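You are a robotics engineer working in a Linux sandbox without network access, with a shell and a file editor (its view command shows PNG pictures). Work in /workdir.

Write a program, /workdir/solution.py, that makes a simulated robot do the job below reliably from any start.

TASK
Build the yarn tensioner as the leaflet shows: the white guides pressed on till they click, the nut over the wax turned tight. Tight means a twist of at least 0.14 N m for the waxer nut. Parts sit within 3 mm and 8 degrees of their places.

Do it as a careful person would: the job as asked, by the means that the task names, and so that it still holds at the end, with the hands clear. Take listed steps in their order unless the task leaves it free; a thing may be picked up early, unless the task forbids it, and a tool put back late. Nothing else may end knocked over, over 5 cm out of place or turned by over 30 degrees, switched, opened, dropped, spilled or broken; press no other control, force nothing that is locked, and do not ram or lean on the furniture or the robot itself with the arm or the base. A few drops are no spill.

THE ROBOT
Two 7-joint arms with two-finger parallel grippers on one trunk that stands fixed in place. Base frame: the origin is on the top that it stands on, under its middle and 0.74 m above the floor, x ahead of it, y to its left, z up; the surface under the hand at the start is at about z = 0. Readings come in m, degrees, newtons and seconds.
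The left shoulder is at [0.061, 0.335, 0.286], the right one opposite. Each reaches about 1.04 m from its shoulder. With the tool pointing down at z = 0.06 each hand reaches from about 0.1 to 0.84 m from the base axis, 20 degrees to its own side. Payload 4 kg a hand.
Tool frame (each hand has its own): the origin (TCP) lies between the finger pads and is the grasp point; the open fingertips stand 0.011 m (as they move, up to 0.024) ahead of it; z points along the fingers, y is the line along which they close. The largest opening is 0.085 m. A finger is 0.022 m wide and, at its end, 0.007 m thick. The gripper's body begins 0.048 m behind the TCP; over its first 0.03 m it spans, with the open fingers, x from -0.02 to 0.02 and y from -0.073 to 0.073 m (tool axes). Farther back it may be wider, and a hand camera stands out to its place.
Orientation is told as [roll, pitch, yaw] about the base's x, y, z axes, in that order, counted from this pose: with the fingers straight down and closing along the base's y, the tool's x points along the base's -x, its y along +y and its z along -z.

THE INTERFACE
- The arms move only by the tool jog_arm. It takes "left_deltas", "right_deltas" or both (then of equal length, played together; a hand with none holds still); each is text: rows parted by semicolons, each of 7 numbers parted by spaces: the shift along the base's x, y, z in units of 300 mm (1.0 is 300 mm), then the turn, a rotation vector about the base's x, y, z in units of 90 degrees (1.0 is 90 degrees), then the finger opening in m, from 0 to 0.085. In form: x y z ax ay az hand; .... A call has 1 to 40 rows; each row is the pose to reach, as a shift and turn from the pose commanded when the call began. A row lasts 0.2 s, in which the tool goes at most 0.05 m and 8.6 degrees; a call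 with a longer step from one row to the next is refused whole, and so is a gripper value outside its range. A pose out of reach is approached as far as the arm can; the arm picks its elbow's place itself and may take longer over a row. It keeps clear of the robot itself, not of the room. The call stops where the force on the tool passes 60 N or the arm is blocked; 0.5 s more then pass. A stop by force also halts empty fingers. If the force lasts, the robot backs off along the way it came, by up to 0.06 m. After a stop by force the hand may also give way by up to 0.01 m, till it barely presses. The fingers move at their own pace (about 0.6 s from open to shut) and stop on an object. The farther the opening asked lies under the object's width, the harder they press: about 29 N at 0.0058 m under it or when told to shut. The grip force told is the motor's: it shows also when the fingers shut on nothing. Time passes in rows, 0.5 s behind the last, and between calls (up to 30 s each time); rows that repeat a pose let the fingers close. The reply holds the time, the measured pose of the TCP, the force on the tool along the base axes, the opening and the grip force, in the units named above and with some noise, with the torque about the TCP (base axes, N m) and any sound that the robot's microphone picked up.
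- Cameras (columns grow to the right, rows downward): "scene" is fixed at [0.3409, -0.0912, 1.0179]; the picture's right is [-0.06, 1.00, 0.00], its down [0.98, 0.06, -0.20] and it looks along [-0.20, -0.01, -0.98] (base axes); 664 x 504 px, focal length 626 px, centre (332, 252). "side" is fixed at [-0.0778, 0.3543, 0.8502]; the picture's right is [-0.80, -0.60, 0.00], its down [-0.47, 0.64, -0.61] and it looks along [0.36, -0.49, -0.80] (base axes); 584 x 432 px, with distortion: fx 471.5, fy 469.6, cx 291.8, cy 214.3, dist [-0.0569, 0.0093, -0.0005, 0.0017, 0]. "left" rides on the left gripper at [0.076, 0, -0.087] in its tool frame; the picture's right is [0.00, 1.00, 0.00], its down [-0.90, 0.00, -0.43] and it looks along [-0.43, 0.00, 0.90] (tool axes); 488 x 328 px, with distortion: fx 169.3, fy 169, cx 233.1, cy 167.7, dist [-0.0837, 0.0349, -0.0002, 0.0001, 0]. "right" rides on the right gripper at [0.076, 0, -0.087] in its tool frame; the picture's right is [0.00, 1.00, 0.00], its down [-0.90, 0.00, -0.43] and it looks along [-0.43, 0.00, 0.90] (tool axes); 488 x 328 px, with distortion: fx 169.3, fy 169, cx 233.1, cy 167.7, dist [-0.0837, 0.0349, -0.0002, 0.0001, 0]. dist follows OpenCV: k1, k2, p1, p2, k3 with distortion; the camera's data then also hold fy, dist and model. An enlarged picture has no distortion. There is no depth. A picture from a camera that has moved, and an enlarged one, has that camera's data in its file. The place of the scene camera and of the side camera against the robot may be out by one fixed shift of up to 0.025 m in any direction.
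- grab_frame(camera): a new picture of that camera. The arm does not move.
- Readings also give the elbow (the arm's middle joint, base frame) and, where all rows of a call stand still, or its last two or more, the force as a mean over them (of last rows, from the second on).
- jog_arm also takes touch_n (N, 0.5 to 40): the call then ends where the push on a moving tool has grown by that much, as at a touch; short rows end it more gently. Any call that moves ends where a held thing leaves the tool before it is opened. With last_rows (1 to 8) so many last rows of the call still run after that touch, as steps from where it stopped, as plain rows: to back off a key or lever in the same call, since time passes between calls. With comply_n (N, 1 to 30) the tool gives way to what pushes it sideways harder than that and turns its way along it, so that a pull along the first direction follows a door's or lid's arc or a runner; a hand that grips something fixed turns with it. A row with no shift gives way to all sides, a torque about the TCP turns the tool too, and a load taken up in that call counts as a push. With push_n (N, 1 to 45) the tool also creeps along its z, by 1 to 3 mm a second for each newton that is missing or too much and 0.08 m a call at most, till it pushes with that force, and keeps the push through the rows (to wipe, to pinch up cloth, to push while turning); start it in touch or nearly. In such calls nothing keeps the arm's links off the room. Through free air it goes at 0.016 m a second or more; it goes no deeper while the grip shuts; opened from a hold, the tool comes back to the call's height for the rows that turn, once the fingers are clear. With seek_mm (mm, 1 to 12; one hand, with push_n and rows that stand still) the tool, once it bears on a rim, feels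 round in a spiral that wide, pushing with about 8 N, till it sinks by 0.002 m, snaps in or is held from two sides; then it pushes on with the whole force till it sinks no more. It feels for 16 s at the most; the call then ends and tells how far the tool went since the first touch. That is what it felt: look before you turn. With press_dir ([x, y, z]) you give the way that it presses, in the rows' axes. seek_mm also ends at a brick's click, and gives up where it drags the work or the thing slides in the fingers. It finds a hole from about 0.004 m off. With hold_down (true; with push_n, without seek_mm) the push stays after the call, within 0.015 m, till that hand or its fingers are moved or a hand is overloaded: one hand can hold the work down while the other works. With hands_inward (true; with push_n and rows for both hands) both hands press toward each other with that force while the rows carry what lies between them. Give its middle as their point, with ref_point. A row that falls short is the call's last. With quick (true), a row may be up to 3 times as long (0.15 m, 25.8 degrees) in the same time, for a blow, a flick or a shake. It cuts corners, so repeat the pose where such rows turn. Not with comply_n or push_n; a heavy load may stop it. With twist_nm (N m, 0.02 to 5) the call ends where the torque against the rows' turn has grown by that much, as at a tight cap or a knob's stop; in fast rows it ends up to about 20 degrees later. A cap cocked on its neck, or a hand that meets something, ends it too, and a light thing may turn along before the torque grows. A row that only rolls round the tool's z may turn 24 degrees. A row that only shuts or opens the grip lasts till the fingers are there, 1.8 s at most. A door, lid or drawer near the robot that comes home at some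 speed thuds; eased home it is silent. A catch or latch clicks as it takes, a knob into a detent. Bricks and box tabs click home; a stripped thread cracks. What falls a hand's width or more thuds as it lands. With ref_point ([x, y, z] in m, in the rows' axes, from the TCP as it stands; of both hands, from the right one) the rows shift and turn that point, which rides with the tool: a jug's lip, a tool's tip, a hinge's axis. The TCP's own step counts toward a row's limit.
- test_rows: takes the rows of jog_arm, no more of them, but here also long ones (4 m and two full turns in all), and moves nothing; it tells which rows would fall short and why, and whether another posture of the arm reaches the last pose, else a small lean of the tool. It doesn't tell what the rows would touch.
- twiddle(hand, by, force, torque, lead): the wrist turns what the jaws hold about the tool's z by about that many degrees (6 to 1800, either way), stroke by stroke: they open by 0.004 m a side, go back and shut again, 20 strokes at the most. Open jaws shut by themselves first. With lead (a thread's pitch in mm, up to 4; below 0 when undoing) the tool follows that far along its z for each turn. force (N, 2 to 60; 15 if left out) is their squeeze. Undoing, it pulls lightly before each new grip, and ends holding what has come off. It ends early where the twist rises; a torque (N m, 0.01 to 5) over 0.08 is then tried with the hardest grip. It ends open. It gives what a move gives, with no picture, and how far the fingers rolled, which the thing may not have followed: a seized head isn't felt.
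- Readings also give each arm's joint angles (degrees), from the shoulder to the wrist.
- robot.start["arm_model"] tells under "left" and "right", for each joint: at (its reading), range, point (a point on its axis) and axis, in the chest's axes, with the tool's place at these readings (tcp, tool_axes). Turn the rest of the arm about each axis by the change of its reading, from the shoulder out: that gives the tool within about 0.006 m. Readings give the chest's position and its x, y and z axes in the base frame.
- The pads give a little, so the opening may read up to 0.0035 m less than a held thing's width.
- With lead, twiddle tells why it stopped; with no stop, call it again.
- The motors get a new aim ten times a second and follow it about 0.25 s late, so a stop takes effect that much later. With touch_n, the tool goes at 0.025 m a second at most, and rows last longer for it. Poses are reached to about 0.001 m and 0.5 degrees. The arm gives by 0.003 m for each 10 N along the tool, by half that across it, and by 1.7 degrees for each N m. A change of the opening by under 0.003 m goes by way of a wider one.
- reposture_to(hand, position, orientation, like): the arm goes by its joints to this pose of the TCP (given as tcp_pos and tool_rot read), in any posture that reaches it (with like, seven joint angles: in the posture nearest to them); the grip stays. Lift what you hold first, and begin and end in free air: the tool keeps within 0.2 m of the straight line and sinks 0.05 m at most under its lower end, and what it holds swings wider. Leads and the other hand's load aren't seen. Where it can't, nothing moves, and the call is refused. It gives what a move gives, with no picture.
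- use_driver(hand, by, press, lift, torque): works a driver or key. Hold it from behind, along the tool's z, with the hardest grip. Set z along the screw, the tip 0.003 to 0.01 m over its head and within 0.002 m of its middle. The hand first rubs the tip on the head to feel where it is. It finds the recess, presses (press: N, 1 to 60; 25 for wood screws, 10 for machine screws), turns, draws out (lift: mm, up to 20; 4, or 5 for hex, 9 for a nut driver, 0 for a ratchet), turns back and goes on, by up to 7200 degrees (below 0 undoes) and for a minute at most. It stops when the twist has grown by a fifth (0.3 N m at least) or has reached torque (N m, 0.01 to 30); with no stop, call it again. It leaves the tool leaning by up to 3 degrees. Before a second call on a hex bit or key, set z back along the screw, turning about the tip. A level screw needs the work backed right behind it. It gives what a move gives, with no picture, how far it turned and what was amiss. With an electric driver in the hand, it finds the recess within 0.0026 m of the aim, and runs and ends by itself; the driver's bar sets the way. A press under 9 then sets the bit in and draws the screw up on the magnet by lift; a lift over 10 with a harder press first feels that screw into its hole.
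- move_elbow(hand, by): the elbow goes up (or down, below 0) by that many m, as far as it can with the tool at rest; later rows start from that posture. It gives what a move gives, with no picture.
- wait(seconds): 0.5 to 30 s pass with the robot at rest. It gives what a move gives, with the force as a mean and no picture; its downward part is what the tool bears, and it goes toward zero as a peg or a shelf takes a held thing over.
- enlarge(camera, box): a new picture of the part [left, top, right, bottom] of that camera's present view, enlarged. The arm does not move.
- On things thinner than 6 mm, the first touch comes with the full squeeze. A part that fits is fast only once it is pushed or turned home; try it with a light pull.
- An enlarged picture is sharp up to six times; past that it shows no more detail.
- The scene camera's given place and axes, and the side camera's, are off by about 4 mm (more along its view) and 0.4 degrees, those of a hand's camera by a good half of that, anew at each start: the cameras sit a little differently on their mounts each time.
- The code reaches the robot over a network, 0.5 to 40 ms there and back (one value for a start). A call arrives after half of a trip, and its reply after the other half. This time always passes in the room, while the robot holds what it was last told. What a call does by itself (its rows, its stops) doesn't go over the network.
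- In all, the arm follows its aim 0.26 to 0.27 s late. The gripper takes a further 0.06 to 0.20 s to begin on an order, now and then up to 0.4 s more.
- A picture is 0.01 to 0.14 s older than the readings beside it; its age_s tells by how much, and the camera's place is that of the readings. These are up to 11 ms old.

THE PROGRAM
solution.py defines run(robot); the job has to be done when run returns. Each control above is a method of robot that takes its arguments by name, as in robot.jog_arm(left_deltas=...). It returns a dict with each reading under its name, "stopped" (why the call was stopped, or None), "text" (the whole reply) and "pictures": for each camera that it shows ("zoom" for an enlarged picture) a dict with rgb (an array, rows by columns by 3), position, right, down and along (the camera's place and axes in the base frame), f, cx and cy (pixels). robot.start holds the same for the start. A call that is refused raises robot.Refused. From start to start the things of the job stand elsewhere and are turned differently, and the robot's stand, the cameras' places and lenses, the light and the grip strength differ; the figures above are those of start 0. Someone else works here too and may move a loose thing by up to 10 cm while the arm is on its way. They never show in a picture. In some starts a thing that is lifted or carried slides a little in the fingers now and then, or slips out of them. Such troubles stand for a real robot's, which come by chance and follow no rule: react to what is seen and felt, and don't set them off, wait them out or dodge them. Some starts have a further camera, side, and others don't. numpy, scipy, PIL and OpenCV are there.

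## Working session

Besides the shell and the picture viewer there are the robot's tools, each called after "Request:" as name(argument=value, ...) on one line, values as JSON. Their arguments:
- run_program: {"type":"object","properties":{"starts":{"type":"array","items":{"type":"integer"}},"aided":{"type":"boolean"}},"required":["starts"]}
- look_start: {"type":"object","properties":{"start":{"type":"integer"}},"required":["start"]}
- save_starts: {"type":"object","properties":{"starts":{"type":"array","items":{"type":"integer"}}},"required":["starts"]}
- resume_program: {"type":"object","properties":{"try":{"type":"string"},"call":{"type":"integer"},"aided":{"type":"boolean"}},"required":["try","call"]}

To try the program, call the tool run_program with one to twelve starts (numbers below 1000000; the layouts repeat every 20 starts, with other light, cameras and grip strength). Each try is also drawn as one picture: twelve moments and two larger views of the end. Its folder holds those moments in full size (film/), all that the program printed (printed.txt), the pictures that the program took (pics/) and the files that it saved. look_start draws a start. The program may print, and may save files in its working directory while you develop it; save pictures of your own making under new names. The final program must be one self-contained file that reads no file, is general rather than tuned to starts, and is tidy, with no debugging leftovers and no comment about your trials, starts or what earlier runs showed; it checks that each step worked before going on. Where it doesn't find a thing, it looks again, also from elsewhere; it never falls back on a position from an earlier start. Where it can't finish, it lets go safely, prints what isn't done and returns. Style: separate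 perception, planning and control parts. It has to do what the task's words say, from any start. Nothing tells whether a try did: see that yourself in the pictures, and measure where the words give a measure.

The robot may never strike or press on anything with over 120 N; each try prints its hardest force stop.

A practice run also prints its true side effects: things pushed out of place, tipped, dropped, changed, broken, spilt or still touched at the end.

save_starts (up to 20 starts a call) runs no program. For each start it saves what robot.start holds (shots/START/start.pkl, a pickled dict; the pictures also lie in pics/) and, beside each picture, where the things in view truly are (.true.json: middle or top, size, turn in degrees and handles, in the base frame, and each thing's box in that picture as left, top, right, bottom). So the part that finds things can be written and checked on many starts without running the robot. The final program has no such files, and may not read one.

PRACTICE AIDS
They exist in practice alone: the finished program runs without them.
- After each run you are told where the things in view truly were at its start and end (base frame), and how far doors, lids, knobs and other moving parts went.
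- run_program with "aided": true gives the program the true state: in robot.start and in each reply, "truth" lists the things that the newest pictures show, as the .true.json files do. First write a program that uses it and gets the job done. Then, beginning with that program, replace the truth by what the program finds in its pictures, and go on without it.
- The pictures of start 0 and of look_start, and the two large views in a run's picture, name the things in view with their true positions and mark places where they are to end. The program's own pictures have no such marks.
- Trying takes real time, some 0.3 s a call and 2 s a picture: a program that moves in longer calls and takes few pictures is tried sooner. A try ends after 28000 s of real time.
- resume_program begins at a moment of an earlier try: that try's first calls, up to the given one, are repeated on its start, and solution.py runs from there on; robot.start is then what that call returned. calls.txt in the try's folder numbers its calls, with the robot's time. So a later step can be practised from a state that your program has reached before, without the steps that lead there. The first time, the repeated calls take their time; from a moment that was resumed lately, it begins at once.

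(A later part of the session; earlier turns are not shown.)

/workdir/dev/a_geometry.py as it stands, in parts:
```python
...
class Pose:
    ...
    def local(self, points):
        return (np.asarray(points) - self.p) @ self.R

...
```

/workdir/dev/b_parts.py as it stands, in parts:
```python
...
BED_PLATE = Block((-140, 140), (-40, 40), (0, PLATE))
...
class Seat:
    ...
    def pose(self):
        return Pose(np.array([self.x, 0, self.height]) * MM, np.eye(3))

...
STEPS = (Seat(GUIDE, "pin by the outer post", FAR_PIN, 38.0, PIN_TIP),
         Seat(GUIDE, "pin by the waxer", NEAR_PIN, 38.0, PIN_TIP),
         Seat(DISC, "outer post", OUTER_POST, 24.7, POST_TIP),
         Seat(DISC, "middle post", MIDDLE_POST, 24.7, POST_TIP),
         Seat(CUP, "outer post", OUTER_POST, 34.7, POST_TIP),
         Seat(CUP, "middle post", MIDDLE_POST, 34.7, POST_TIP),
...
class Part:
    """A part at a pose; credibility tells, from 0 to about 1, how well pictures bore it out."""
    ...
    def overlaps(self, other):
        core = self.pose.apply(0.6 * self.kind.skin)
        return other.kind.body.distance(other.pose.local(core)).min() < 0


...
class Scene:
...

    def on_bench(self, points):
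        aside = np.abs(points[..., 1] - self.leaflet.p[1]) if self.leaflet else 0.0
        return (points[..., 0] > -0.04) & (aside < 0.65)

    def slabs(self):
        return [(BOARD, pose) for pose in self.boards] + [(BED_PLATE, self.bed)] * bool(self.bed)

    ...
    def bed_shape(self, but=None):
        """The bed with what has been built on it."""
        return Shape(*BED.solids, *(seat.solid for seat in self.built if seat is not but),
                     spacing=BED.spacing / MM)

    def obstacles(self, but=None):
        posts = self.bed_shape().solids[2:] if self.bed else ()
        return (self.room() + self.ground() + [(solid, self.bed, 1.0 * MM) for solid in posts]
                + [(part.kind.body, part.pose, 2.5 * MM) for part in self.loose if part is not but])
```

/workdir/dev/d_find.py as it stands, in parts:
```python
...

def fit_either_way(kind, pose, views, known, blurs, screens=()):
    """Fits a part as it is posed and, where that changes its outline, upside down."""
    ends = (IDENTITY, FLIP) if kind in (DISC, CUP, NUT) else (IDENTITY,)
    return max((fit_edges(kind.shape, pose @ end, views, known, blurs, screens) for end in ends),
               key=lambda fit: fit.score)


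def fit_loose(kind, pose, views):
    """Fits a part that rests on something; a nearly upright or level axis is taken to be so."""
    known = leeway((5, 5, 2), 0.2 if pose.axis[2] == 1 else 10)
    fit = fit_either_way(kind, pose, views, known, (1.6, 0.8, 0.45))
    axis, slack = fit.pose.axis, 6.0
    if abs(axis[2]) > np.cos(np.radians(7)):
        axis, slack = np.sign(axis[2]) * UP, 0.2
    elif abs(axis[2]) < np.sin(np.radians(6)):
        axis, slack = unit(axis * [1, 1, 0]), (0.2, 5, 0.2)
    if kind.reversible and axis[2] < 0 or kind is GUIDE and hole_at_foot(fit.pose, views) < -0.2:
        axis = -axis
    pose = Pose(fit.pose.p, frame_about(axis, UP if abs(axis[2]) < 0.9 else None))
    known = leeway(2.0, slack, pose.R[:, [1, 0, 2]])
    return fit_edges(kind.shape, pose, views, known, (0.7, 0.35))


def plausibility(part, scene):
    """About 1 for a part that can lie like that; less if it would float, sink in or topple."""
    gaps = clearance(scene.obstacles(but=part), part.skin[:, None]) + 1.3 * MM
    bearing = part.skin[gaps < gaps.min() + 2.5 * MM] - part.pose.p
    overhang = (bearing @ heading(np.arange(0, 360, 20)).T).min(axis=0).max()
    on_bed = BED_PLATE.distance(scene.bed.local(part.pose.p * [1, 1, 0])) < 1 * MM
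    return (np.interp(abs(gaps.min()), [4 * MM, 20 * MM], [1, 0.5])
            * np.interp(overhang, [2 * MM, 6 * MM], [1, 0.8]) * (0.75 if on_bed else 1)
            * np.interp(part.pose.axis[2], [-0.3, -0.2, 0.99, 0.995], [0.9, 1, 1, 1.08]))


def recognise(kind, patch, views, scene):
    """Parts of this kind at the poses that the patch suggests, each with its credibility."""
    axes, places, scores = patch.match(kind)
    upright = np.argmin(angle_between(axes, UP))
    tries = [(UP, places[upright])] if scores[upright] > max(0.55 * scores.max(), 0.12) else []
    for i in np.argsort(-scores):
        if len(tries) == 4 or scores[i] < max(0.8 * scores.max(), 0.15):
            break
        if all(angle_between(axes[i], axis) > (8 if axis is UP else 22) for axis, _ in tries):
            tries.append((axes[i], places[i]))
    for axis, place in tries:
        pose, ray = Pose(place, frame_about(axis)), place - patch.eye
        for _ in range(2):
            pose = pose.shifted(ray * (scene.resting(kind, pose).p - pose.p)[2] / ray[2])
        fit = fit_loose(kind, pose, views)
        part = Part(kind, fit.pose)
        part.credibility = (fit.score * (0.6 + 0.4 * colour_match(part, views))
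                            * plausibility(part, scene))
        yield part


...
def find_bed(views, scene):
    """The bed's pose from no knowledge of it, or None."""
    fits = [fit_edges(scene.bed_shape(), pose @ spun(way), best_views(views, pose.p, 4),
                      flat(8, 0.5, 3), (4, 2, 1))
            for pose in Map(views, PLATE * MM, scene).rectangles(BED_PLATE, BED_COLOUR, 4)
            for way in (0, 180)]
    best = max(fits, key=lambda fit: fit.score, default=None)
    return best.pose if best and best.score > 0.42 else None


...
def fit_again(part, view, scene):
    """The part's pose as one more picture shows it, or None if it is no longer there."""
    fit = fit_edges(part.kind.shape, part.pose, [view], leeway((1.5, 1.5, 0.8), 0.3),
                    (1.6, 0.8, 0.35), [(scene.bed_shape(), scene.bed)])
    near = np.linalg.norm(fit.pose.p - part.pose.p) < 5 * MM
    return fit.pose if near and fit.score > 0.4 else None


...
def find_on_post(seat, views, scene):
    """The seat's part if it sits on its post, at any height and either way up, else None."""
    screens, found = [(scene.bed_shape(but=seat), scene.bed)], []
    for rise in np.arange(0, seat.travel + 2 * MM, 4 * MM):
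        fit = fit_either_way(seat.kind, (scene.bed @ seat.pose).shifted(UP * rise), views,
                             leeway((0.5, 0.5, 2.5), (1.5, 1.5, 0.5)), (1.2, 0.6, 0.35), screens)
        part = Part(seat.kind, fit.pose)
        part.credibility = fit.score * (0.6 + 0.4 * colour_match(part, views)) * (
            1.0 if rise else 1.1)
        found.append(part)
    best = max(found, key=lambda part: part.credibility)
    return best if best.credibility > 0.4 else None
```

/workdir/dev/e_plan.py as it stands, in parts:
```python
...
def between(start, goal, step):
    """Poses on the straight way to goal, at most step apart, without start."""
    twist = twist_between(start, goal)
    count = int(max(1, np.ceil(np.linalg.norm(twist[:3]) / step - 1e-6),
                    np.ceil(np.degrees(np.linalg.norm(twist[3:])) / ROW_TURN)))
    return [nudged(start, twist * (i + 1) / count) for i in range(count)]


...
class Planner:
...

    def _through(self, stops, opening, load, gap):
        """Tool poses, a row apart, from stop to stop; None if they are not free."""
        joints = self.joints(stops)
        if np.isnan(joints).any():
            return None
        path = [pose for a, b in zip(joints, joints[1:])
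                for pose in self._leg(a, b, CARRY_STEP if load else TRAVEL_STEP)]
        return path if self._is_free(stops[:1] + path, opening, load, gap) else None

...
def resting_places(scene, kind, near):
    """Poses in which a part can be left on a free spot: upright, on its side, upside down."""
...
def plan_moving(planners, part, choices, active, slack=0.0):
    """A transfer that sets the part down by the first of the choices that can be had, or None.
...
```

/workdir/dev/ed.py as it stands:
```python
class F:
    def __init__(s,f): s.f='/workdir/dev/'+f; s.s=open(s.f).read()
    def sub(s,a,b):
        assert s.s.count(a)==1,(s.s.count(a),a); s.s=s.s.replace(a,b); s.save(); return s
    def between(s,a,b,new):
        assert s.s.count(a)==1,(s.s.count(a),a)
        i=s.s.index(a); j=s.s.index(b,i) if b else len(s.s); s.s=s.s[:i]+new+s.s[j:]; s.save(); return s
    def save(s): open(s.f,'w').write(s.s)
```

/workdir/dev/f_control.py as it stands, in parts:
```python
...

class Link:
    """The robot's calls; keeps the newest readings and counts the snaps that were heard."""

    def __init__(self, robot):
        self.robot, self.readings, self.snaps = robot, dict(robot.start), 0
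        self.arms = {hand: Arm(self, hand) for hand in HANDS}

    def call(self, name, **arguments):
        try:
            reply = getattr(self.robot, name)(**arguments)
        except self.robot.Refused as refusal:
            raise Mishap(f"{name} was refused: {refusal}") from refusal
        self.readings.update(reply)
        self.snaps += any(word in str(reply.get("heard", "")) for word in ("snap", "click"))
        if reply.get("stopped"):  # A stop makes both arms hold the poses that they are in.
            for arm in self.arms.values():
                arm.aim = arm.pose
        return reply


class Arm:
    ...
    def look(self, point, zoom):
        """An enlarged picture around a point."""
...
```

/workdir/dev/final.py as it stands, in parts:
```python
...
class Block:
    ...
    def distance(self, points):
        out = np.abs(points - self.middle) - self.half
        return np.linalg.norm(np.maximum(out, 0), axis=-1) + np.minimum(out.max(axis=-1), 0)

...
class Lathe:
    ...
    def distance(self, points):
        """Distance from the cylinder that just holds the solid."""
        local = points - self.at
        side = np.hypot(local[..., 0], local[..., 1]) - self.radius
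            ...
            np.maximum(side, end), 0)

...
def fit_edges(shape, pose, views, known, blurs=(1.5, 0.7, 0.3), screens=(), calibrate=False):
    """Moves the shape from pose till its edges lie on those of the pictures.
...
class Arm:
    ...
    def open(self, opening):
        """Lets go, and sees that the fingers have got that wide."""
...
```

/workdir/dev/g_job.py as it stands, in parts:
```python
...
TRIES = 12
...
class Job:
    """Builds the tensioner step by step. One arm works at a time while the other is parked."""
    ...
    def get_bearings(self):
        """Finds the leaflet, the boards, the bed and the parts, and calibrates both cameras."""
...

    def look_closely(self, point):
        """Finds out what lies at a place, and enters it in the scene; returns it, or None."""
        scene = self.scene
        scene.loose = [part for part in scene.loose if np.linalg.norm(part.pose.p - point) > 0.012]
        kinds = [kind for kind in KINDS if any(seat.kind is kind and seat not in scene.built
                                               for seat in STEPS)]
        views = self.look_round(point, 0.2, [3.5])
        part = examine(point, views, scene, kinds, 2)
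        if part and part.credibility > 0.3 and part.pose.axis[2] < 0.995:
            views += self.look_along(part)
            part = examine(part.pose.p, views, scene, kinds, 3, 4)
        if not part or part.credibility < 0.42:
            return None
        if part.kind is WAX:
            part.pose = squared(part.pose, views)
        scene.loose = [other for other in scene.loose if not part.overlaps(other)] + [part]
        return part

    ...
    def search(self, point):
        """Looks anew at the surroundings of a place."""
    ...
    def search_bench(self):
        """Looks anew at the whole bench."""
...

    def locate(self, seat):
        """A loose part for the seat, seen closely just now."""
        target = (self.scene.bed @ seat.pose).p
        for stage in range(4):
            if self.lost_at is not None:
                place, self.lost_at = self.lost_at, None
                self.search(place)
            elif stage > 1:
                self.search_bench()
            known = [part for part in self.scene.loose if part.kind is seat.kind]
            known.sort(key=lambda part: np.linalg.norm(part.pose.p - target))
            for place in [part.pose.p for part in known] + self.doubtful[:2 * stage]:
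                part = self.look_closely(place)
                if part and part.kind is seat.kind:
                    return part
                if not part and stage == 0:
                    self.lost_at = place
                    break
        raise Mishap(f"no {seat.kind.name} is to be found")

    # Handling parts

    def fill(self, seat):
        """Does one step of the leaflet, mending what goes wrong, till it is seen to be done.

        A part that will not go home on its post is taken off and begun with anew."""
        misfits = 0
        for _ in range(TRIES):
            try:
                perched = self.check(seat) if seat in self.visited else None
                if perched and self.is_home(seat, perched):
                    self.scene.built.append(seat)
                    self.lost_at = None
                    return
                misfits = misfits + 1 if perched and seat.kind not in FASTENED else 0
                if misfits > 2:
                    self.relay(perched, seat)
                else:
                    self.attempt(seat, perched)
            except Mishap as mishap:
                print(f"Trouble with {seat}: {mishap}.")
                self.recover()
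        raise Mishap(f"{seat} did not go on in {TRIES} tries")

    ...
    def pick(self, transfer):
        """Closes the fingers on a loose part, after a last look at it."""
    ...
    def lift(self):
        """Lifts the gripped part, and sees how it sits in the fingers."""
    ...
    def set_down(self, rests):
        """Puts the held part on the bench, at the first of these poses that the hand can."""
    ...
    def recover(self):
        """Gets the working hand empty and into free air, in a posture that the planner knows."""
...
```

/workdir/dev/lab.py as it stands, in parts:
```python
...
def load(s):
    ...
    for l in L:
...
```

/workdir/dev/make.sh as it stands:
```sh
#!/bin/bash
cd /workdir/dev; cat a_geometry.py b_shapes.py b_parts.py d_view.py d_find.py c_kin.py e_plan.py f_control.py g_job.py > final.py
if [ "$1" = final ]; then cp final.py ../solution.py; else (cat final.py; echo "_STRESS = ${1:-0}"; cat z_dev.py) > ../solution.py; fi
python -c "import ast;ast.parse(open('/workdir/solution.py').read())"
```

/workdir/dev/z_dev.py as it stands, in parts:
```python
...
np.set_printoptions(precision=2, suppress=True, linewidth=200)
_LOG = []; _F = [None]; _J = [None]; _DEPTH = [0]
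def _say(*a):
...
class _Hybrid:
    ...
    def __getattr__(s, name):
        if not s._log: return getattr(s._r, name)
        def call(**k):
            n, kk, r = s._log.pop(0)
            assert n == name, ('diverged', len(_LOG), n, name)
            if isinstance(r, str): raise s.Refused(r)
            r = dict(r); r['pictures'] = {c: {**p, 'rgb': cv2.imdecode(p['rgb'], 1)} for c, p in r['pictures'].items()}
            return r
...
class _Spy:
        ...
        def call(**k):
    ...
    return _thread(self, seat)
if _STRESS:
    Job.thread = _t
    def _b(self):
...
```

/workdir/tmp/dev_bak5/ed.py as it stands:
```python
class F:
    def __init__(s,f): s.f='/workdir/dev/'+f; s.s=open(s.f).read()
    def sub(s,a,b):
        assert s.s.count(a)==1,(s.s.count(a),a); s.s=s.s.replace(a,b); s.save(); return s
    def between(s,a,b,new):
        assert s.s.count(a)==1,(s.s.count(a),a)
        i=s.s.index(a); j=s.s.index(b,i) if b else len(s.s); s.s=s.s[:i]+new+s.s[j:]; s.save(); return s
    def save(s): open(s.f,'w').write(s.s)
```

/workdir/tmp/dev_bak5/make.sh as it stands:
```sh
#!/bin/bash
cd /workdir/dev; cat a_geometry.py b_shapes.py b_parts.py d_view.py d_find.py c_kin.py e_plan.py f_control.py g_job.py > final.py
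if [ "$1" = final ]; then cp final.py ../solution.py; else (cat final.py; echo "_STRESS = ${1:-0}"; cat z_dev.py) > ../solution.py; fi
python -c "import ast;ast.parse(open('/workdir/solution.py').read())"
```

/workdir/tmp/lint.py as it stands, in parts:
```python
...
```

```bash
cd /workdir; python - <<'E'
import sys; sys.path.insert(0,'dev')
from ed import F
f=F('b_parts.py')
f.between("    def on_bench(self, points):","    def slabs",'''    def on_bench(self, points):
        """Whether points lie over the bench and clear of its back wall, as far as is known."""
        ahead, aside = (points[..., i] - self.leaflet.p[i] if self.leaflet else 0 for i in (0, 1))
        return (points[..., 0] > -0.04) & (ahead < 0.18) & (np.abs(aside) < 0.65)

''')
f.sub('''    def obstacles(self, but=None):''','''    def screens(self, but=None):
        """What may hide a part from a camera, as (shape, pose) pairs."""
        return [(self.bed_shape(but), self.bed)]

    def obstacles(self, but=None):''')
f=F('d_find.py')
f.sub('''def fit_loose(kind, pose, views):''','''def fit_loose(kind, pose, views, screens):''')
f.sub("fit = fit_either_way(kind, pose, views, known, (1.6, 0.8, 0.45))","fit = fit_either_way(kind, pose, views, known, (1.6, 0.8, 0.45), screens)")
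f.sub("return fit_edges(kind.shape, pose, views, known, (0.7, 0.35))","return fit_edges(kind.shape, pose, views, known, (0.7, 0.35), screens)")
f.sub("def fit_either_way(kind, pose, views, known, blurs, screens=()):","def fit_either_way(kind, pose, views, known, blurs, screens):")
f.sub('''    """About 1 for a part that can lie like that; less if it would float, sink in or topple."""
''','''    """About 1 for a part that can lie loose like that; less if it would float, sink or topple."""
    if any(part.overlaps(Part(seat.kind, scene.bed @ seat.pose)) for seat in scene.built):
        return 0.0
''')
f.sub("(0.75 if on_bed else 1)","(0.85 if on_bed else 1)")
f.sub('''    for axis, place in tries:
        pose, ray''','''    screens = scene.screens() if BED_PLATE.distance(scene.bed.local(patch.point)) < 0.03 else ()
    for axis, place in tries:
        pose, ray''')
f.sub("fit = fit_loose(kind, pose, views)","fit = fit_loose(kind, pose, views, screens)")
f.sub("(1.6, 0.8, 0.35), [(scene.bed_shape(), scene.bed)])","(1.6, 0.8, 0.35), scene.screens())")
f.sub("screens, found = [(scene.bed_shape(but=seat), scene.bed)], []","screens, found = scene.screens(but=seat), []")
f.sub("best.score > 0.42 else None","best.score > 0.35 else None")
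f=F('g_job.py')
f.sub('''    def look_closely(self, point):
        """Finds out what lies at a place, and enters it in the scene; returns it, or None."""''','''    def look_closely(self, point, credible):
        """Finds out what lies at a place, and enters it in the scene; returns it, or None."""''')
f.sub("if not part or part.credibility < 0.42:","if not part or part.credibility < credible:")
f.between("    def locate(self, seat):","    # Handling parts",'''    def locate(self, seat):
        """A loose part for the seat, seen closely just now.

        It is sought ever more widely; a doubtful place gets only one look."""
        target = (self.scene.bed @ seat.pose).p
        for stage, credible in enumerate((0.42, 0.39, 0.36, 0.33)):
            if self.lost_at is not None:
                place, self.lost_at = self.lost_at, None
                self.search(place)
            elif stage > 1:
                self.search_bench()
            known = sorted((part.pose.p for part in self.scene.loose if part.kind is seat.kind),
                           key=lambda place: np.linalg.norm(place - target))
            doubtful = (self.doubtful.pop(0) for _ in self.doubtful[:2 * stage])
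            for place in chain(known, doubtful):
                part = self.look_closely(place, credible)
                if part and part.kind is seat.kind:
                    return part
                if not part and stage == 0:
                    self.lost_at = place
                    break
        raise Missing(f"no {seat.kind.name} is to be found")

''')
f.sub('''        misfits = 0
        for _ in range(TRIES):''','''        misfits = searches = 0
        for _ in range(TRIES):''')
f.sub('''            except Mishap as mishap:
                print(f"Trouble with {seat}: {mishap}.")
                self.recover()
''','''            except Missing:
                self.visited.add(seat)  # It may have fallen onto its post.
                searches += 1
                if searches > 2:
                    raise
            except Mishap as mishap:
                print(f"Trouble with {seat}: {mishap}.")
                self.recover()
''')
f=F('f_control.py')
f.sub('''class Link:''','''class Missing(Mishap):
    """A part is nowhere to be seen."""


class Link:''')
E
head -22 dev/a_geometry.py; grep -n "chain" dev/e_plan.py dev/c_kin.py | head -20; tail -n +28 tmp/o1.txt
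```

```text
"""Builds the yarn tensioner of the leaflet with a two-armed robot.

The file has five parts: the geometry of the job, perception (pictures to poses), planning
(poses to collision-free motions), control (motions to robot calls) and the job itself.
Lengths are in m and angles in degrees, in the robot's base frame unless a name says otherwise.
"""
from collections import deque
from contextlib import suppress
from dataclasses import dataclass, field
from functools import cached_property, lru_cache
from itertools import islice, product

import cv2
import numpy as np
from numpy.lib.stride_tricks import sliding_window_view
from scipy.linalg import block_diag
from scipy.sparse.csgraph import dijkstra
from scipy.spatial.transform import Rotation

# ======================================================================================
# Geometry
# ======================================================================================
dev/e_plan.py:364:            onward, chain = dijkstra(lengths, indices=1, return_predecessors=True)[1], [0]
dev/e_plan.py:365:            while chain[-1] > 1 or chain == [0]:
dev/e_plan.py:366:                chain.append(onward[chain[-1]])
dev/e_plan.py:367:            if chain[-1] < 0:
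dev/e_plan.py:369:            for a, b in zip(chain, chain[1:]):
dev/e_plan.py:376:                return [pose for leg in zip(chain, chain[1:]) for pose in legs[leg]]
dev/c_kin.py:41:    def _chain(angles):
dev/c_kin.py:50:        elbow = self.shoulder + self.upper * self._chain(a[:2])[:, :, 2]
dev/c_kin.py:51:        wrist = elbow + self.fore * self._chain(a[:4])[:, :, 2]
dev/c_kin.py:52:        R = self._chain(a)
dev/c_kin.py:68:        fore = np.einsum("nij,ni->nj", self._chain([a1, a2]), span - self.upper * upper)
dev/c_kin.py:71:        rest = np.swapaxes(self._chain([a1, a2, a3, a4]), 1, 2) @ R @ self.flange.T
dev/c_kin.py:73:        rest = np.swapaxes(self._chain([a5, a6]), 1, 2) @ rest
```

```bash
cd /workdir; python - <<'E'
import sys; sys.path.insert(0,'dev')
from ed import F
F('a_geometry.py').sub("from itertools import islice, product","from itertools import chain, islice, product")
f=F('e_plan.py')
i=f.s.index("            onward, chain = dijkstra"); j=f.s.index("    def _through")
f.s=f.s[:i]+f.s[i:j].replace("chain","order")+f.s[j:]; f.save()
f=F('z_dev.py')
f.sub("if _STRESS:\n    Job.thread = _t",'''if _STRESS == 2:
    def _upset(self, seat):
        for _ in range(3):
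            try:
                part = self.locate(seat)
                up, side, down = resting_places(self.scene, part.kind, part.pose.p)
                if part.pose.axis[2] < -.9 or (part.kind.reversible and part.pose.axis[2] < .2): break
                def ok(rest): return plan_moving(self.planners, Part(part.kind, rest), [(down[1:3], bool)], self.arm.hand)
                tr = plan_moving(self.planners, part, [(down, bool), (side, bool if part.kind.reversible else ok)], self.arm.hand)
                if not tr: break
                self.pick(tr); self.lift(); self.set_down([tr.goal @ tr.load.pose])
            except Mishap as e:
                print('upset:', e); self.recover()
        _say('UPSET', seat)
    def _b(self):
        self.get_bearings()
        plan = ([2, 4, 6], [8, 9, 10], [0, 3, 5, 7])[int(self.link.robot.start['left_tcp_pos'][0] * 1e4) % 3]
        for i in plan:
            if i != 5: _upset(self, STEPS[i])
            self.fill(STEPS[i])
    Job.build = _b
elif _STRESS:
    Job.thread = _t''')
E
dev/make.sh 2; python tmp/lint.py; python - <<'E'
import pickle
for s in range(20): print(s,int(pickle.load(open(f'/workdir/shots/{s}/start.pkl','rb'))['left_tcp_pos'][0]*1e4)%3,end='; ')
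E
sleep 420; tail -n +28 tmp/o1.txt
```

```text
undefined {}
unused []
long []
0 1; 1 0; 2 2; 3 2; 4 2; 5 1; 6 2; 7 1; 8 0; 9 0; 10 2; 11 2; 12 1; 13 1; 14 2; 15 1; 16 1; 17 1; 18 1; 19 1; 014_start103 leaf 9 boards [2, 3] bed 4 0 [0] [0.38, 0.69] loose 10 min 0.54 miss ['guide']
014_start106 leaf 4 boards [2, 3] bed 3 0 [0] [0.73, 0.41, 0.18, 0.28] loose 11 min 0.57 miss []
014_start107 leaf 4 boards [3, 3] bed 4 1 [0] [0.51, 0.39] loose 11 min 0.32 miss ['cover']
014_start109 leaf 8 boards [1, 4] bed 4 0 [0] [0.34, 0.63] loose 11 min 0.54 miss []
014_start110 leaf 2 boards [1, 2] bed 4 1 [0] [0.33, 0.53] loose 11 min 0.43 miss []
```

```bash
cd /workdir; python - <<'E'
import sys; sys.path.insert(0,'dev')
from ed import F
f=F('z_dev.py')
f.sub('''        def call(**k):
            try: r = getattr(s._r, name)(**k)''','''        def call(**k):
            if _STRESS and _tm.time() - _T0 > 3300: raise TimeoutError('real time is up')
            try: r = getattr(s._r, name)(**k)''')
f.sub("_LOG = []; _F = [None];","_T0 = _tm.time(); _LOG = []; _F = [None];")
E
dev/make.sh 2; pkill -f t65.py; tail -n +33 tmp/o1.txt
```

```text
014_start111 leaf 3 boards [4, 2] bed 5 0 [0] [0.56, 0.35] loose 10 min 0.33 miss ['cup', 'wax']
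```

Request:
run_program(starts=[120,121,122,123,127,128,129,130,137,138], aided=true)

```text
start 120: the program ran to its end; ended at 580 s after 211 calls; force stops 0; side effects: none; picture: runs/015_start120/film.png
truly, at the start (base frame, m): tensioner bed middle [0.181, -0.085, 0.032], turned -58.0 degrees; steel tension disc middle [0.154, 0.264, 0.014], turned -67.0 degrees; brass tension cup middle [0.236, 0.215, 0.014], turned -90.0 degrees; red tension weight middle [0.361, 0.022, 0.008], turned 3.0 degrees; steel tension disc middle [0.356, -0.035, 0.005], turned -17.0 degrees; brass tension cup middle [0.312, 0.137, 0.013], turned 154.0 degrees; blue tension weight middle [0.323, 0.074, 0.012], turned 22.0 degrees; wax roll middle [0.216, -0.454, 0.016], turned -65.0 degrees; wax cover middle [0.373, -0.332, 0.014], turned 30.0 degrees; porcelain yarn guide middle [0.262, -0.242, 0.009], turned -179.0 degrees; porcelain yarn guide middle [0.325, -0.139, 0.018], turned 103.0 degrees; waxer nut middle [0.292, -0.332, 0.017], turned 41.0 degrees; tensioner leaflet middle [0.531, -0.051, 0.133], turned -88.0 degrees; waxer parts board middle [0.261, -0.36, 0.005], turned -94.0 degrees
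truly, at the end (base frame, m): tensioner bed middle [0.181, -0.085, 0.032], turned -58.0 degrees; steel tension disc middle [0.154, 0.264, 0.014], turned -67.0 degrees; brass tension cup middle [0.236, 0.215, 0.014], turned -90.0 degrees; red tension weight middle [0.361, 0.022, 0.008], turned 3.0 degrees; steel tension disc middle [0.356, -0.035, 0.005], turned -17.0 degrees; brass tension cup middle [0.312, 0.137, 0.013], turned 154.0 degrees; blue tension weight middle [0.323, 0.074, 0.012], turned 22.0 degrees; wax roll middle [0.216, -0.142, 0.036], turned -150.0 degrees; wax cover middle [0.216, -0.142, 0.05], turned -44.0 degrees; porcelain yarn guide middle [0.262, -0.242, 0.009], turned -179.0 degrees; porcelain yarn guide middle [0.325, -0.139, 0.018], turned 103.0 degrees; waxer nut middle [0.292, -0.332, 0.017], turned 41.0 degrees; waxer parts board middle [0.261, -0.36, 0.005], turned -94.0 degrees; tensioner leaflet middle [0.531, -0.051, 0.133], turned -88.0 degrees
1705, in call
    reply = getattr(self.robot, name)(**arguments)
  File "solution.py", line 2495, in call
    if _STRESS and _tm.time() - _T0 > 3300: raise TimeoutError('real time is up')
                                            ^^^^^^^^^^^^^^^^^^^^^^^^^^^^^^^^^^^^^
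TimeoutError: real time is up

built 2 real 3730 cpu 802

start 121: the program ran to its end; ended at 697 s after 244 calls; force stops 0; side effects: none; picture: runs/015_start121/film.png
truly, at the start (base frame, m): tensioner bed middle [0.345, -0.01, 0.032], turned -90.0 degrees; steel tension disc middle [0.334, 0.191, 0.014], turned 155.0 degrees; brass tension cup middle [0.48, 0.041, 0.005], turned -176.0 degrees; red tension weight middle [0.493, 0.358, 0.017], turned 132.0 degrees; steel tension disc middle [0.431, 0.438, 0.005], turned -65.0 degrees; brass tension cup middle [0.218, 0.028, 0.005], turned -76.0 degrees; blue tension weight middle [0.243, 0.43, 0.012], turned -30.0 degrees; wax roll middle [0.491, -0.101, 0.009], turned -176.0 degrees; wax cover middle [0.31, -0.209, 0.012], turned 27.0 degrees; porcelain yarn guide middle [0.154, -0.296, 0.018], turned -120.0 degrees; porcelain yarn guide middle [0.173, -0.401, 0.018], turned 147.0 degrees; waxer nut middle [0.478, -0.325, 0.017], turned 43.0 degrees; tensioner leaflet middle [0.645, -0.023, 0.133], turned -90.0 degrees; disc board middle [0.379, 0.277, 0.005], turned -89.0 degrees; waxer parts board middle [0.389, -0.308, 0.005], turned -92.0 degrees
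truly, at the end (base frame, m): tensioner bed middle [0.345, -0.01, 0.032], turned -90.0 degrees; steel tension disc middle [0.199, 0.251, 0.005], turned 45.0 degrees; brass tension cup middle [0.48, 0.041, 0.005], turned -176.0 degrees; red tension weight middle [0.493, 0.358, 0.017], turned 132.0 degrees; steel tension disc middle [0.431, 0.438, 0.005], turned -65.0 degrees; brass tension cup middle [0.218, 0.028, 0.005], turned -76.0 degrees; blue tension weight middle [0.243, 0.43, 0.012], turned -30.0 degrees; wax roll middle [0.491, -0.101, 0.009], turned -176.0 degrees; wax cover middle [0.31, -0.209, 0.012], turned 27.0 degrees; porcelain yarn guide middle [0.345, 0.111, 0.038], turned 121.0 degrees; porcelain yarn guide middle [0.173, -0.401, 0.018], turned 147.0 degrees; waxer nut middle [0.478, -0.325, 0.017], turned 43.0 degrees; disc board middle [0.379, 0.277, 0.005], turned -89.0 degrees
1705, in call
    reply = getattr(self.robot, name)(**arguments)
  File "solution.py", line 2495, in call
    if _STRESS and _tm.time() - _T0 > 3300: raise TimeoutError('real time is up')
                                            ^^^^^^^^^^^^^^^^^^^^^^^^^^^^^^^^^^^^^
TimeoutError: real time is up

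built 1 real 3437 cpu 646

start 122: the program ran to its end; ended at 634 s after 225 calls; force stops 0; side effects: none; picture: runs/015_start122/film.png
truly, at the start (base frame, m): tensioner bed middle [0.231, -0.098, 0.032], turned 127.0 degrees; steel tension disc middle [0.252, 0.371, 0.005], turned 112.0 degrees; brass tension cup middle [0.304, 0.191, 0.014], turned -149.0 degrees; red tension weight middle [0.43, 0.052, 0.008], turned 18.0 degrees; steel tension disc middle [0.396, -0.028, 0.005], turned 50.0 degrees; brass tension cup middle [0.378, 0.191, 0.014], turned -12.0 degrees; blue tension weight middle [0.444, 0.219, 0.01], turned -112.0 degrees; wax roll middle [0.235, -0.306, 0.018], turned 166.0 degrees; wax cover middle [0.231, -0.493, 0.005], turned 136.0 degrees; porcelain yarn guide middle [0.411, -0.195, 0.018], turned -130.0 degrees; porcelain yarn guide middle [0.264, -0.451, 0.009], turned 7.0 degrees; waxer nut middle [0.384, -0.346, 0.017], turned 98.0 degrees; tensioner leaflet middle [0.596, -0.067, 0.133], turned -90.0 degrees; disc board middle [0.292, 0.238, 0.005], turned -104.0 degrees; waxer parts board middle [0.334, -0.343, 0.005], turned -91.0 degrees
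truly, at the end (base frame, m): tensioner bed middle [0.231, -0.098, 0.032], turned 127.0 degrees; steel tension disc middle [0.252, 0.371, 0.005], turned 112.0 degrees; brass tension cup middle [0.304, 0.191, 0.014], turned -149.0 degrees; red tension weight middle [0.43, 0.052, 0.008], turned 18.0 degrees; steel tension disc middle [0.396, -0.028, 0.005], turned 50.0 degrees; brass tension cup middle [0.378, 0.191, 0.014], turned -12.0 degrees; blue tension weight middle [0.444, 0.219, 0.01], turned -112.0 degrees; wax roll middle [0.19, -0.044, 0.036], turned 127.0 degrees; wax cover middle [0.191, -0.044, 0.05], turned 117.0 degrees; porcelain yarn guide middle [0.411, -0.195, 0.018], turned -130.0 degrees; porcelain yarn guide middle [0.264, -0.451, 0.009], turned 7.0 degrees; waxer nut middle [0.384, -0.346, 0.017], turned 98.0 degrees; waxer parts board middle [0.334, -0.343, 0.005], turned -91.0 degrees; tensioner leaflet middle [0.596, -0.067, 0.133], turned -90.0 degrees
1705, in call
    reply = getattr(self.robot, name)(**arguments)
  File "solution.py", line 2495, in call
    if _STRESS and _tm.time() - _T0 > 3300: raise TimeoutError('real time is up')
                                            ^^^^^^^^^^^^^^^^^^^^^^^^^^^^^^^^^^^^^
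TimeoutError: real time is up

built 2 real 3370 cpu 644

start 123: the program ran to its end; ended at 916 s after 323 calls; force stops 0; side effects: none; picture: runs/015_start123/film.png
truly, at the start (base frame, m): tensioner bed middle [0.321, -0.028, 0.032], turned -89.0 degrees; steel tension disc middle [0.179, 0.049, 0.005], turned -4.0 degrees; brass tension cup middle [0.402, 0.039, 0.005], turned 8.0 degrees; red tension weight middle [0.506, 0.201, 0.008], turned 95.0 degrees; steel tension disc middle [0.44, 0.235, 0.014], turned 99.0 degrees; brass tension cup middle [0.49, 0.107, 0.005], turned 56.0 degrees; blue tension weight middle [0.24, 0.239, 0.021], turned 106.0 degrees; wax roll middle [0.178, -0.164, 0.009], turned -55.0 degrees; wax cover middle [0.489, -0.261, 0.014], turned -134.0 degrees; porcelain yarn guide middle [0.247, -0.099, 0.018], turned 177.0 degrees; porcelain yarn guide middle [0.079, -0.226, 0.018], turned 91.0 degrees; waxer nut middle [0.156, -0.423, 0.008], turned 21.0 degrees; tensioner leaflet middle [0.642, -0.033, 0.133], turned -91.0 degrees; disc board middle [0.341, 0.25, 0.005], turned -87.0 degrees; waxer parts board middle [0.394, -0.307, 0.005], turned -91.0 degrees
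truly, at the end (base frame, m): tensioner bed middle [0.321, -0.028, 0.032], turned -89.0 degrees; steel tension disc middle [0.32, 0.034, 0.025], turned 27.0 degrees; brass tension cup middle [0.32, 0.034, 0.035], turned 170.0 degrees; red tension weight middle [0.32, 0.034, 0.04], turned -107.0 degrees; steel tension disc middle [0.44, 0.235, 0.014], turned 99.0 degrees; brass tension cup middle [0.49, 0.107, 0.005], turned 56.0 degrees; blue tension weight middle [0.24, 0.239, 0.021], turned 106.0 degrees; wax roll middle [0.178, -0.164, 0.009], turned -55.0 degrees; wax cover middle [0.489, -0.261, 0.014], turned -134.0 degrees; porcelain yarn guide middle [0.247, -0.099, 0.018], turned 177.0 degrees; porcelain yarn guide middle [0.079, -0.226, 0.018], turned 91.0 degrees; waxer nut middle [0.156, -0.423, 0.008], turned 21.0 degrees
upset: the left arm did not get where it was sent
upset: it cannot be set down as it is held
upset: the brass cup has left the right fingers
upset: the red weight has left the left fingers
upset: the red weight has left the left fingers
Not done: the porcelain guide on the pin by the outer post.
Not done: the porcelain guide on the pin by the waxer.
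Not done: the steel disc on the middle post.
Not done: the brass cup on the middle post.
Not done: the blue weight on the middle post.
Not done: the wax roll on the square post.
Not done: the wax cover on the square post.
Not done: the waxer nut on the waxer's stud.
built 3 real 3133 cpu 512

start 127: the program ran to its end; ended at 850 s after 291 calls; force stops 0; side effects: none; picture: runs/015_start127/film.png
truly, at the start (base frame, m): tensioner bed middle [0.234, -0.203, 0.032], turned 173.0 degrees; steel tension disc middle [0.203, 0.176, 0.014], turned -112.0 degrees; brass tension cup middle [0.148, -0.079, 0.005], turned -50.0 degrees; red tension weight middle [0.337, 0.3, 0.008], turned -166.0 degrees; steel tension disc middle [0.338, -0.068, 0.005], turned 49.0 degrees; brass tension cup middle [0.421, -0.169, 0.005], turned 54.0 degrees; blue tension weight middle [0.235, 0.238, 0.012], turned 9.0 degrees; wax roll middle [0.204, -0.38, 0.018], turned -74.0 degrees; wax cover middle [0.157, -0.463, 0.005], turned 91.0 degrees; porcelain yarn guide middle [0.377, -0.289, 0.018], turned 69.0 degrees; porcelain yarn guide middle [0.426, -0.293, 0.018], turned -2.0 degrees; waxer nut middle [0.346, -0.594, 0.008], turned 116.0 degrees; tensioner leaflet middle [0.578, -0.172, 0.133], turned -92.0 degrees; disc board middle [0.324, 0.125, 0.005], turned -86.0 degrees; waxer parts board middle [0.319, -0.445, 0.005], turned -89.0 degrees
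truly, at the end (base frame, m): tensioner bed middle [0.234, -0.203, 0.032], turned 173.0 degrees; steel tension disc middle [0.296, -0.211, 0.025], turned -74.0 degrees; brass tension cup middle [0.485, 0.06, 0.005], turned -117.0 degrees; red tension weight middle [0.337, 0.3, 0.008], turned -166.0 degrees; steel tension disc middle [0.026, 0.052, 0.019], turned -6.0 degrees; brass tension cup middle [0.296, -0.21, 0.035], turned -57.0 degrees; blue tension weight middle [0.235, 0.238, 0.012], turned 9.0 degrees; wax roll middle [0.204, -0.38, 0.018], turned -74.0 degrees; wax cover middle [0.157, -0.463, 0.005], turned 91.0 degrees; porcelain yarn guide middle [0.377, -0.289, 0.018], turned 69.0 degrees; porcelain yarn guide middle [0.426, -0.293, 0.018], turned -2.0 degrees; waxer nut middle [0.346, -0.594, 0.008], turned 116.0 degrees; disc board middle [0.324, 0.125, 0.005], turned -86.0 degrees
upset: the steel disc has left the right fingers
upset: the brass cup has left the left fingers
1705, in call
    reply = getattr(self.robot, name)(**arguments)
  File "solution.py", line 2495, in call
    if _STRESS and _tm.time() - _T0 > 3300: raise TimeoutError('real time is up')
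                                            ^^^^^^^^^^^^^^^^^^^^^^^^^^^^^^^^^^^^^
TimeoutError: real time is up

built 2 real 3310 cpu 569

start 128: the program ran to its end; ended at 396 s after 140 calls; force stops 0; side effects: none; picture: runs/015_start128/film.png
truly, at the start (base frame, m): tensioner bed middle [0.218, -0.075, 0.032], turned 61.0 degrees; steel tension disc middle [0.082, 0.154, 0.005], turned 93.0 degrees; brass tension cup middle [0.513, 0.275, 0.005], turned 74.0 degrees; red tension weight middle [0.153, 0.152, 0.008], turned -175.0 degrees; steel tension disc middle [0.365, 0.282, 0.011], turned -119.0 degrees; brass tension cup middle [0.41, 0.191, 0.014], turned 129.0 degrees; blue tension weight middle [0.403, -0.095, 0.012], turned -178.0 degrees; wax roll middle [0.208, -0.294, 0.014], turned -150.0 degrees; wax cover middle [0.512, -0.461, 0.005], turned -31.0 degrees; porcelain yarn guide middle [0.307, -0.466, 0.027], turned 0.0 degrees; porcelain yarn guide middle [0.133, -0.543, 0.018], turned -173.0 degrees; waxer nut middle [0.258, -0.457, 0.017], turned -7.0 degrees; tensioner leaflet middle [0.568, -0.129, 0.133], turned -87.0 degrees; waxer parts board middle [0.29, -0.405, 0.005], turned -93.0 degrees; disc board middle [0.315, 0.18, 0.005], turned -90.0 degrees
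truly, at the end (base frame, m): tensioner bed middle [0.218, -0.075, 0.032], turned 61.0 degrees; steel tension disc middle [0.082, 0.154, 0.005], turned 93.0 degrees; brass tension cup middle [0.513, 0.275, 0.005], turned 74.0 degrees; red tension weight middle [0.153, 0.152, 0.008], turned -175.0 degrees; steel tension disc middle [0.365, 0.282, 0.011], turned -119.0 degrees; brass tension cup middle [0.41, 0.191, 0.014], turned 129.0 degrees; blue tension weight middle [0.403, -0.095, 0.012], turned -178.0 degrees; wax roll middle [0.208, -0.294, 0.014], turned -150.0 degrees; wax cover middle [0.512, -0.461, 0.005], turned -31.0 degrees; porcelain yarn guide middle [0.325, -0.099, 0.018], turned 158.0 degrees; porcelain yarn guide middle [0.133, -0.543, 0.018], turned -173.0 degrees; waxer nut middle [0.257, -0.457, 0.017], turned -7.0 degrees; tensioner leaflet middle [0.568, -0.129, 0.133], turned -87.0 degrees; waxer parts board middle [0.29, -0.405, 0.005], turned -93.0 degrees; disc board middle [0.315, 0.18, 0.005], turned -90.0 degrees
1705, in call
    reply = getattr(self.robot, name)(**arguments)
  File "solution.py", line 2495, in call
    if _STRESS and _tm.time() - _T0 > 3300: raise TimeoutError('real time is up')
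                                            ^^^^^^^^^^^^^^^^^^^^^^^^^^^^^^^^^^^^^
TimeoutError: real time is up

built 0 real 3686 cpu 832

start 129: the program ran to its end; ended at 538 s after 205 calls; force stops 0; side effects: none; picture: runs/015_start129/film.png
truly, at the start (base frame, m): tensioner bed middle [0.295, -0.01, 0.032], turned -90.0 degrees; steel tension disc middle [0.166, -0.042, 0.005], turned -75.0 degrees; brass tension cup middle [0.264, 0.171, 0.005], turned 109.0 degrees; red tension weight middle [0.42, 0.091, 0.008], turned -73.0 degrees; steel tension disc middle [0.196, 0.322, 0.014], turned -82.0 degrees; brass tension cup middle [0.172, 0.107, 0.005], turned 164.0 degrees; blue tension weight middle [0.485, 0.311, 0.012], turned 75.0 degrees; wax roll middle [0.208, -0.382, 0.018], turned -147.0 degrees; wax cover middle [0.238, -0.197, 0.005], turned -131.0 degrees; porcelain yarn guide middle [0.428, -0.133, 0.018], turned -15.0 degrees; porcelain yarn guide middle [0.466, -0.332, 0.009], turned -75.0 degrees; waxer nut middle [0.296, -0.368, 0.017], turned 3.0 degrees; tensioner leaflet middle [0.575, 0.002, 0.133], turned -87.0 degrees; disc board middle [0.301, 0.309, 0.005], turned -100.0 degrees; waxer parts board middle [0.31, -0.308, 0.005], turned -79.0 degrees
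truly, at the end (base frame, m): tensioner bed middle [0.295, -0.01, 0.032], turned -90.0 degrees; steel tension disc middle [0.166, -0.042, 0.005], turned -75.0 degrees; brass tension cup middle [0.264, 0.171, 0.005], turned 109.0 degrees; red tension weight middle [0.42, 0.091, 0.008], turned -73.0 degrees; steel tension disc middle [0.196, 0.322, 0.014], turned -82.0 degrees; brass tension cup middle [0.172, 0.107, 0.005], turned 164.0 degrees; blue tension weight middle [0.485, 0.311, 0.012], turned 75.0 degrees; wax roll middle [0.295, -0.077, 0.036], turned 179.0 degrees; wax cover middle [0.296, -0.077, 0.05], turned -175.0 degrees; porcelain yarn guide middle [0.428, -0.133, 0.018], turned -15.0 degrees; porcelain yarn guide middle [0.466, -0.332, 0.009], turned -75.0 degrees; waxer nut middle [0.296, -0.368, 0.017], turned 3.0 degrees; waxer parts board middle [0.31, -0.308, 0.005], turned -79.0 degrees
1705, in call
    reply = getattr(self.robot, name)(**arguments)
  File "solution.py", line 2495, in call
    if _STRESS and _tm.time() - _T0 > 3300: raise TimeoutError('real time is up')
                                            ^^^^^^^^^^^^^^^^^^^^^^^^^^^^^^^^^^^^^
TimeoutError: real time is up

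built 2 real 4358 cpu 1419

start 130: the simulator could not run this start; take another

start 137: the program ran to its end; ended at 969 s after 353 calls; force stops 0; side effects: none; picture: runs/015_start137/film.png
truly, at the start (base frame, m): tensioner bed middle [0.198, -0.053, 0.032], turned -180.0 degrees; steel tension disc middle [0.488, 0.373, 0.01], turned -46.0 degrees; brass tension cup middle [0.147, 0.43, 0.005], turned 138.0 degrees; red tension weight middle [0.353, 0.353, 0.017], turned 148.0 degrees; steel tension disc middle [0.274, 0.5, 0.005], turned -66.0 degrees; brass tension cup middle [0.235, 0.344, 0.014], turned 5.0 degrees; blue tension weight middle [0.315, 0.148, 0.012], turned 103.0 degrees; wax roll middle [0.191, 0.048, 0.009], turned -14.0 degrees; wax cover middle [0.378, -0.306, 0.014], turned 1.0 degrees; porcelain yarn guide middle [0.382, -0.123, 0.009], turned -6.0 degrees; porcelain yarn guide middle [0.44, -0.069, 0.018], turned 77.0 degrees; waxer nut middle [0.129, -0.162, 0.008], turned -160.0 degrees; disc board middle [0.337, 0.307, 0.005], turned -96.0 degrees; tensioner leaflet middle [0.584, 0.055, 0.133], turned -90.0 degrees; waxer parts board middle [0.34, -0.229, 0.005], turned -94.0 degrees
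truly, at the end (base frame, m): tensioner bed middle [0.198, -0.053, 0.032], turned -180.0 degrees; steel tension disc middle [0.194, -0.053, 0.025], turned -13.0 degrees; brass tension cup middle [0.147, 0.43, 0.005], turned 138.0 degrees; red tension weight middle [0.353, 0.353, 0.017], turned 148.0 degrees; steel tension disc middle [0.274, 0.5, 0.005], turned -66.0 degrees; brass tension cup middle [0.195, -0.053, 0.035], turned -12.0 degrees; blue tension weight middle [0.315, 0.148, 0.012], turned 103.0 degrees; wax roll middle [0.191, 0.048, 0.009], turned -14.0 degrees; wax cover middle [0.378, -0.306, 0.014], turned 1.0 degrees; porcelain yarn guide middle [0.319, -0.053, 0.038], turned -55.0 degrees; porcelain yarn guide middle [0.44, -0.069, 0.018], turned 77.0 degrees; waxer nut middle [0.129, -0.162, 0.008], turned -160.0 degrees; disc board middle [0.337, 0.307, 0.005], turned -96.0 degrees; tensioner leaflet middle [0.584, 0.055, 0.133], turned -90.0 degrees; waxer parts board middle [0.34, -0.229, 0.005], turned -94.0 degrees
1705, in call
    reply = getattr(self.robot, name)(**arguments)
  File "solution.py", line 2495, in call
    if _STRESS and _tm.time() - _T0 > 3300: raise TimeoutError('real time is up')
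                                            ^^^^^^^^^^^^^^^^^^^^^^^^^^^^^^^^^^^^^
TimeoutError: real time is up

built 3 real 3329 cpu 551

start 138: the program ran to its end; ended at 216 s after 96 calls; force stops 0; side effects: none; picture: runs/015_start138/film.png
truly, at the start (base frame, m): tensioner bed middle [0.379, -0.03, 0.032], turned 32.0 degrees; steel tension disc middle [0.171, 0.204, 0.005], turned -71.0 degrees; brass tension cup middle [0.541, 0.365, 0.005], turned 95.0 degrees; red tension weight middle [0.435, 0.16, 0.008], turned -93.0 degrees; steel tension disc middle [0.211, 0.137, 0.005], turned -110.0 degrees; brass tension cup middle [0.301, 0.297, 0.014], turned 36.0 degrees; blue tension weight middle [0.348, 0.188, 0.012], turned 11.0 degrees; wax roll middle [0.133, 0.014, 0.009], turned 110.0 degrees; wax cover middle [0.149, -0.115, 0.005], turned 58.0 degrees; porcelain yarn guide middle [0.294, -0.368, 0.009], turned 2.0 degrees; porcelain yarn guide middle [0.542, -0.241, 0.018], turned -64.0 degrees; waxer nut middle [0.589, -0.253, 0.008], turned -31.0 degrees; waxer parts board middle [0.365, -0.25, 0.005], turned -90.0 degrees; tensioner leaflet middle [0.635, 0.04, 0.133], turned -90.0 degrees; disc board middle [0.34, 0.356, 0.005], turned -82.0 degrees
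truly, at the end (base frame, m): tensioner bed middle [0.379, -0.03, 0.032], turned 32.0 degrees; steel tension disc middle [0.171, 0.204, 0.005], turned -71.0 degrees; brass tension cup middle [0.541, 0.365, 0.005], turned 95.0 degrees; red tension weight middle [0.435, 0.16, 0.008], turned -93.0 degrees; steel tension disc middle [0.211, 0.137, 0.005], turned -110.0 degrees; brass tension cup middle [0.301, 0.297, 0.014], turned 36.0 degrees; blue tension weight middle [0.348, 0.188, 0.012], turned 11.0 degrees; wax roll middle [0.199, 0.0, 0.009], turned 106.0 degrees; wax cover middle [0.149, -0.115, 0.005], turned 58.0 degrees; porcelain yarn guide middle [0.294, -0.368, 0.009], turned 2.0 degrees; porcelain yarn guide middle [0.542, -0.241, 0.018], turned -64.0 degrees; waxer nut middle [0.589, -0.253, 0.008], turned -31.0 degrees; waxer parts board middle [0.365, -0.25, 0.005], turned -90.0 degrees; disc board middle [0.34, 0.356, 0.005], turned -82.0 degrees; tensioner leaflet middle [0.635, 0.04, 0.133], turned -90.0 degrees
upset: it cannot be set down as it is held
1705, in call
    reply = getattr(self.robot, name)(**arguments)
  File "solution.py", line 2495, in call
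    if _STRESS and _tm.time() - _T0 > 3300: raise TimeoutError('real time is up')
                                            ^^^^^^^^^^^^^^^^^^^^^^^^^^^^^^^^^^^^^
TimeoutError: real time is up

built 0 real 3651 cpu 847
```

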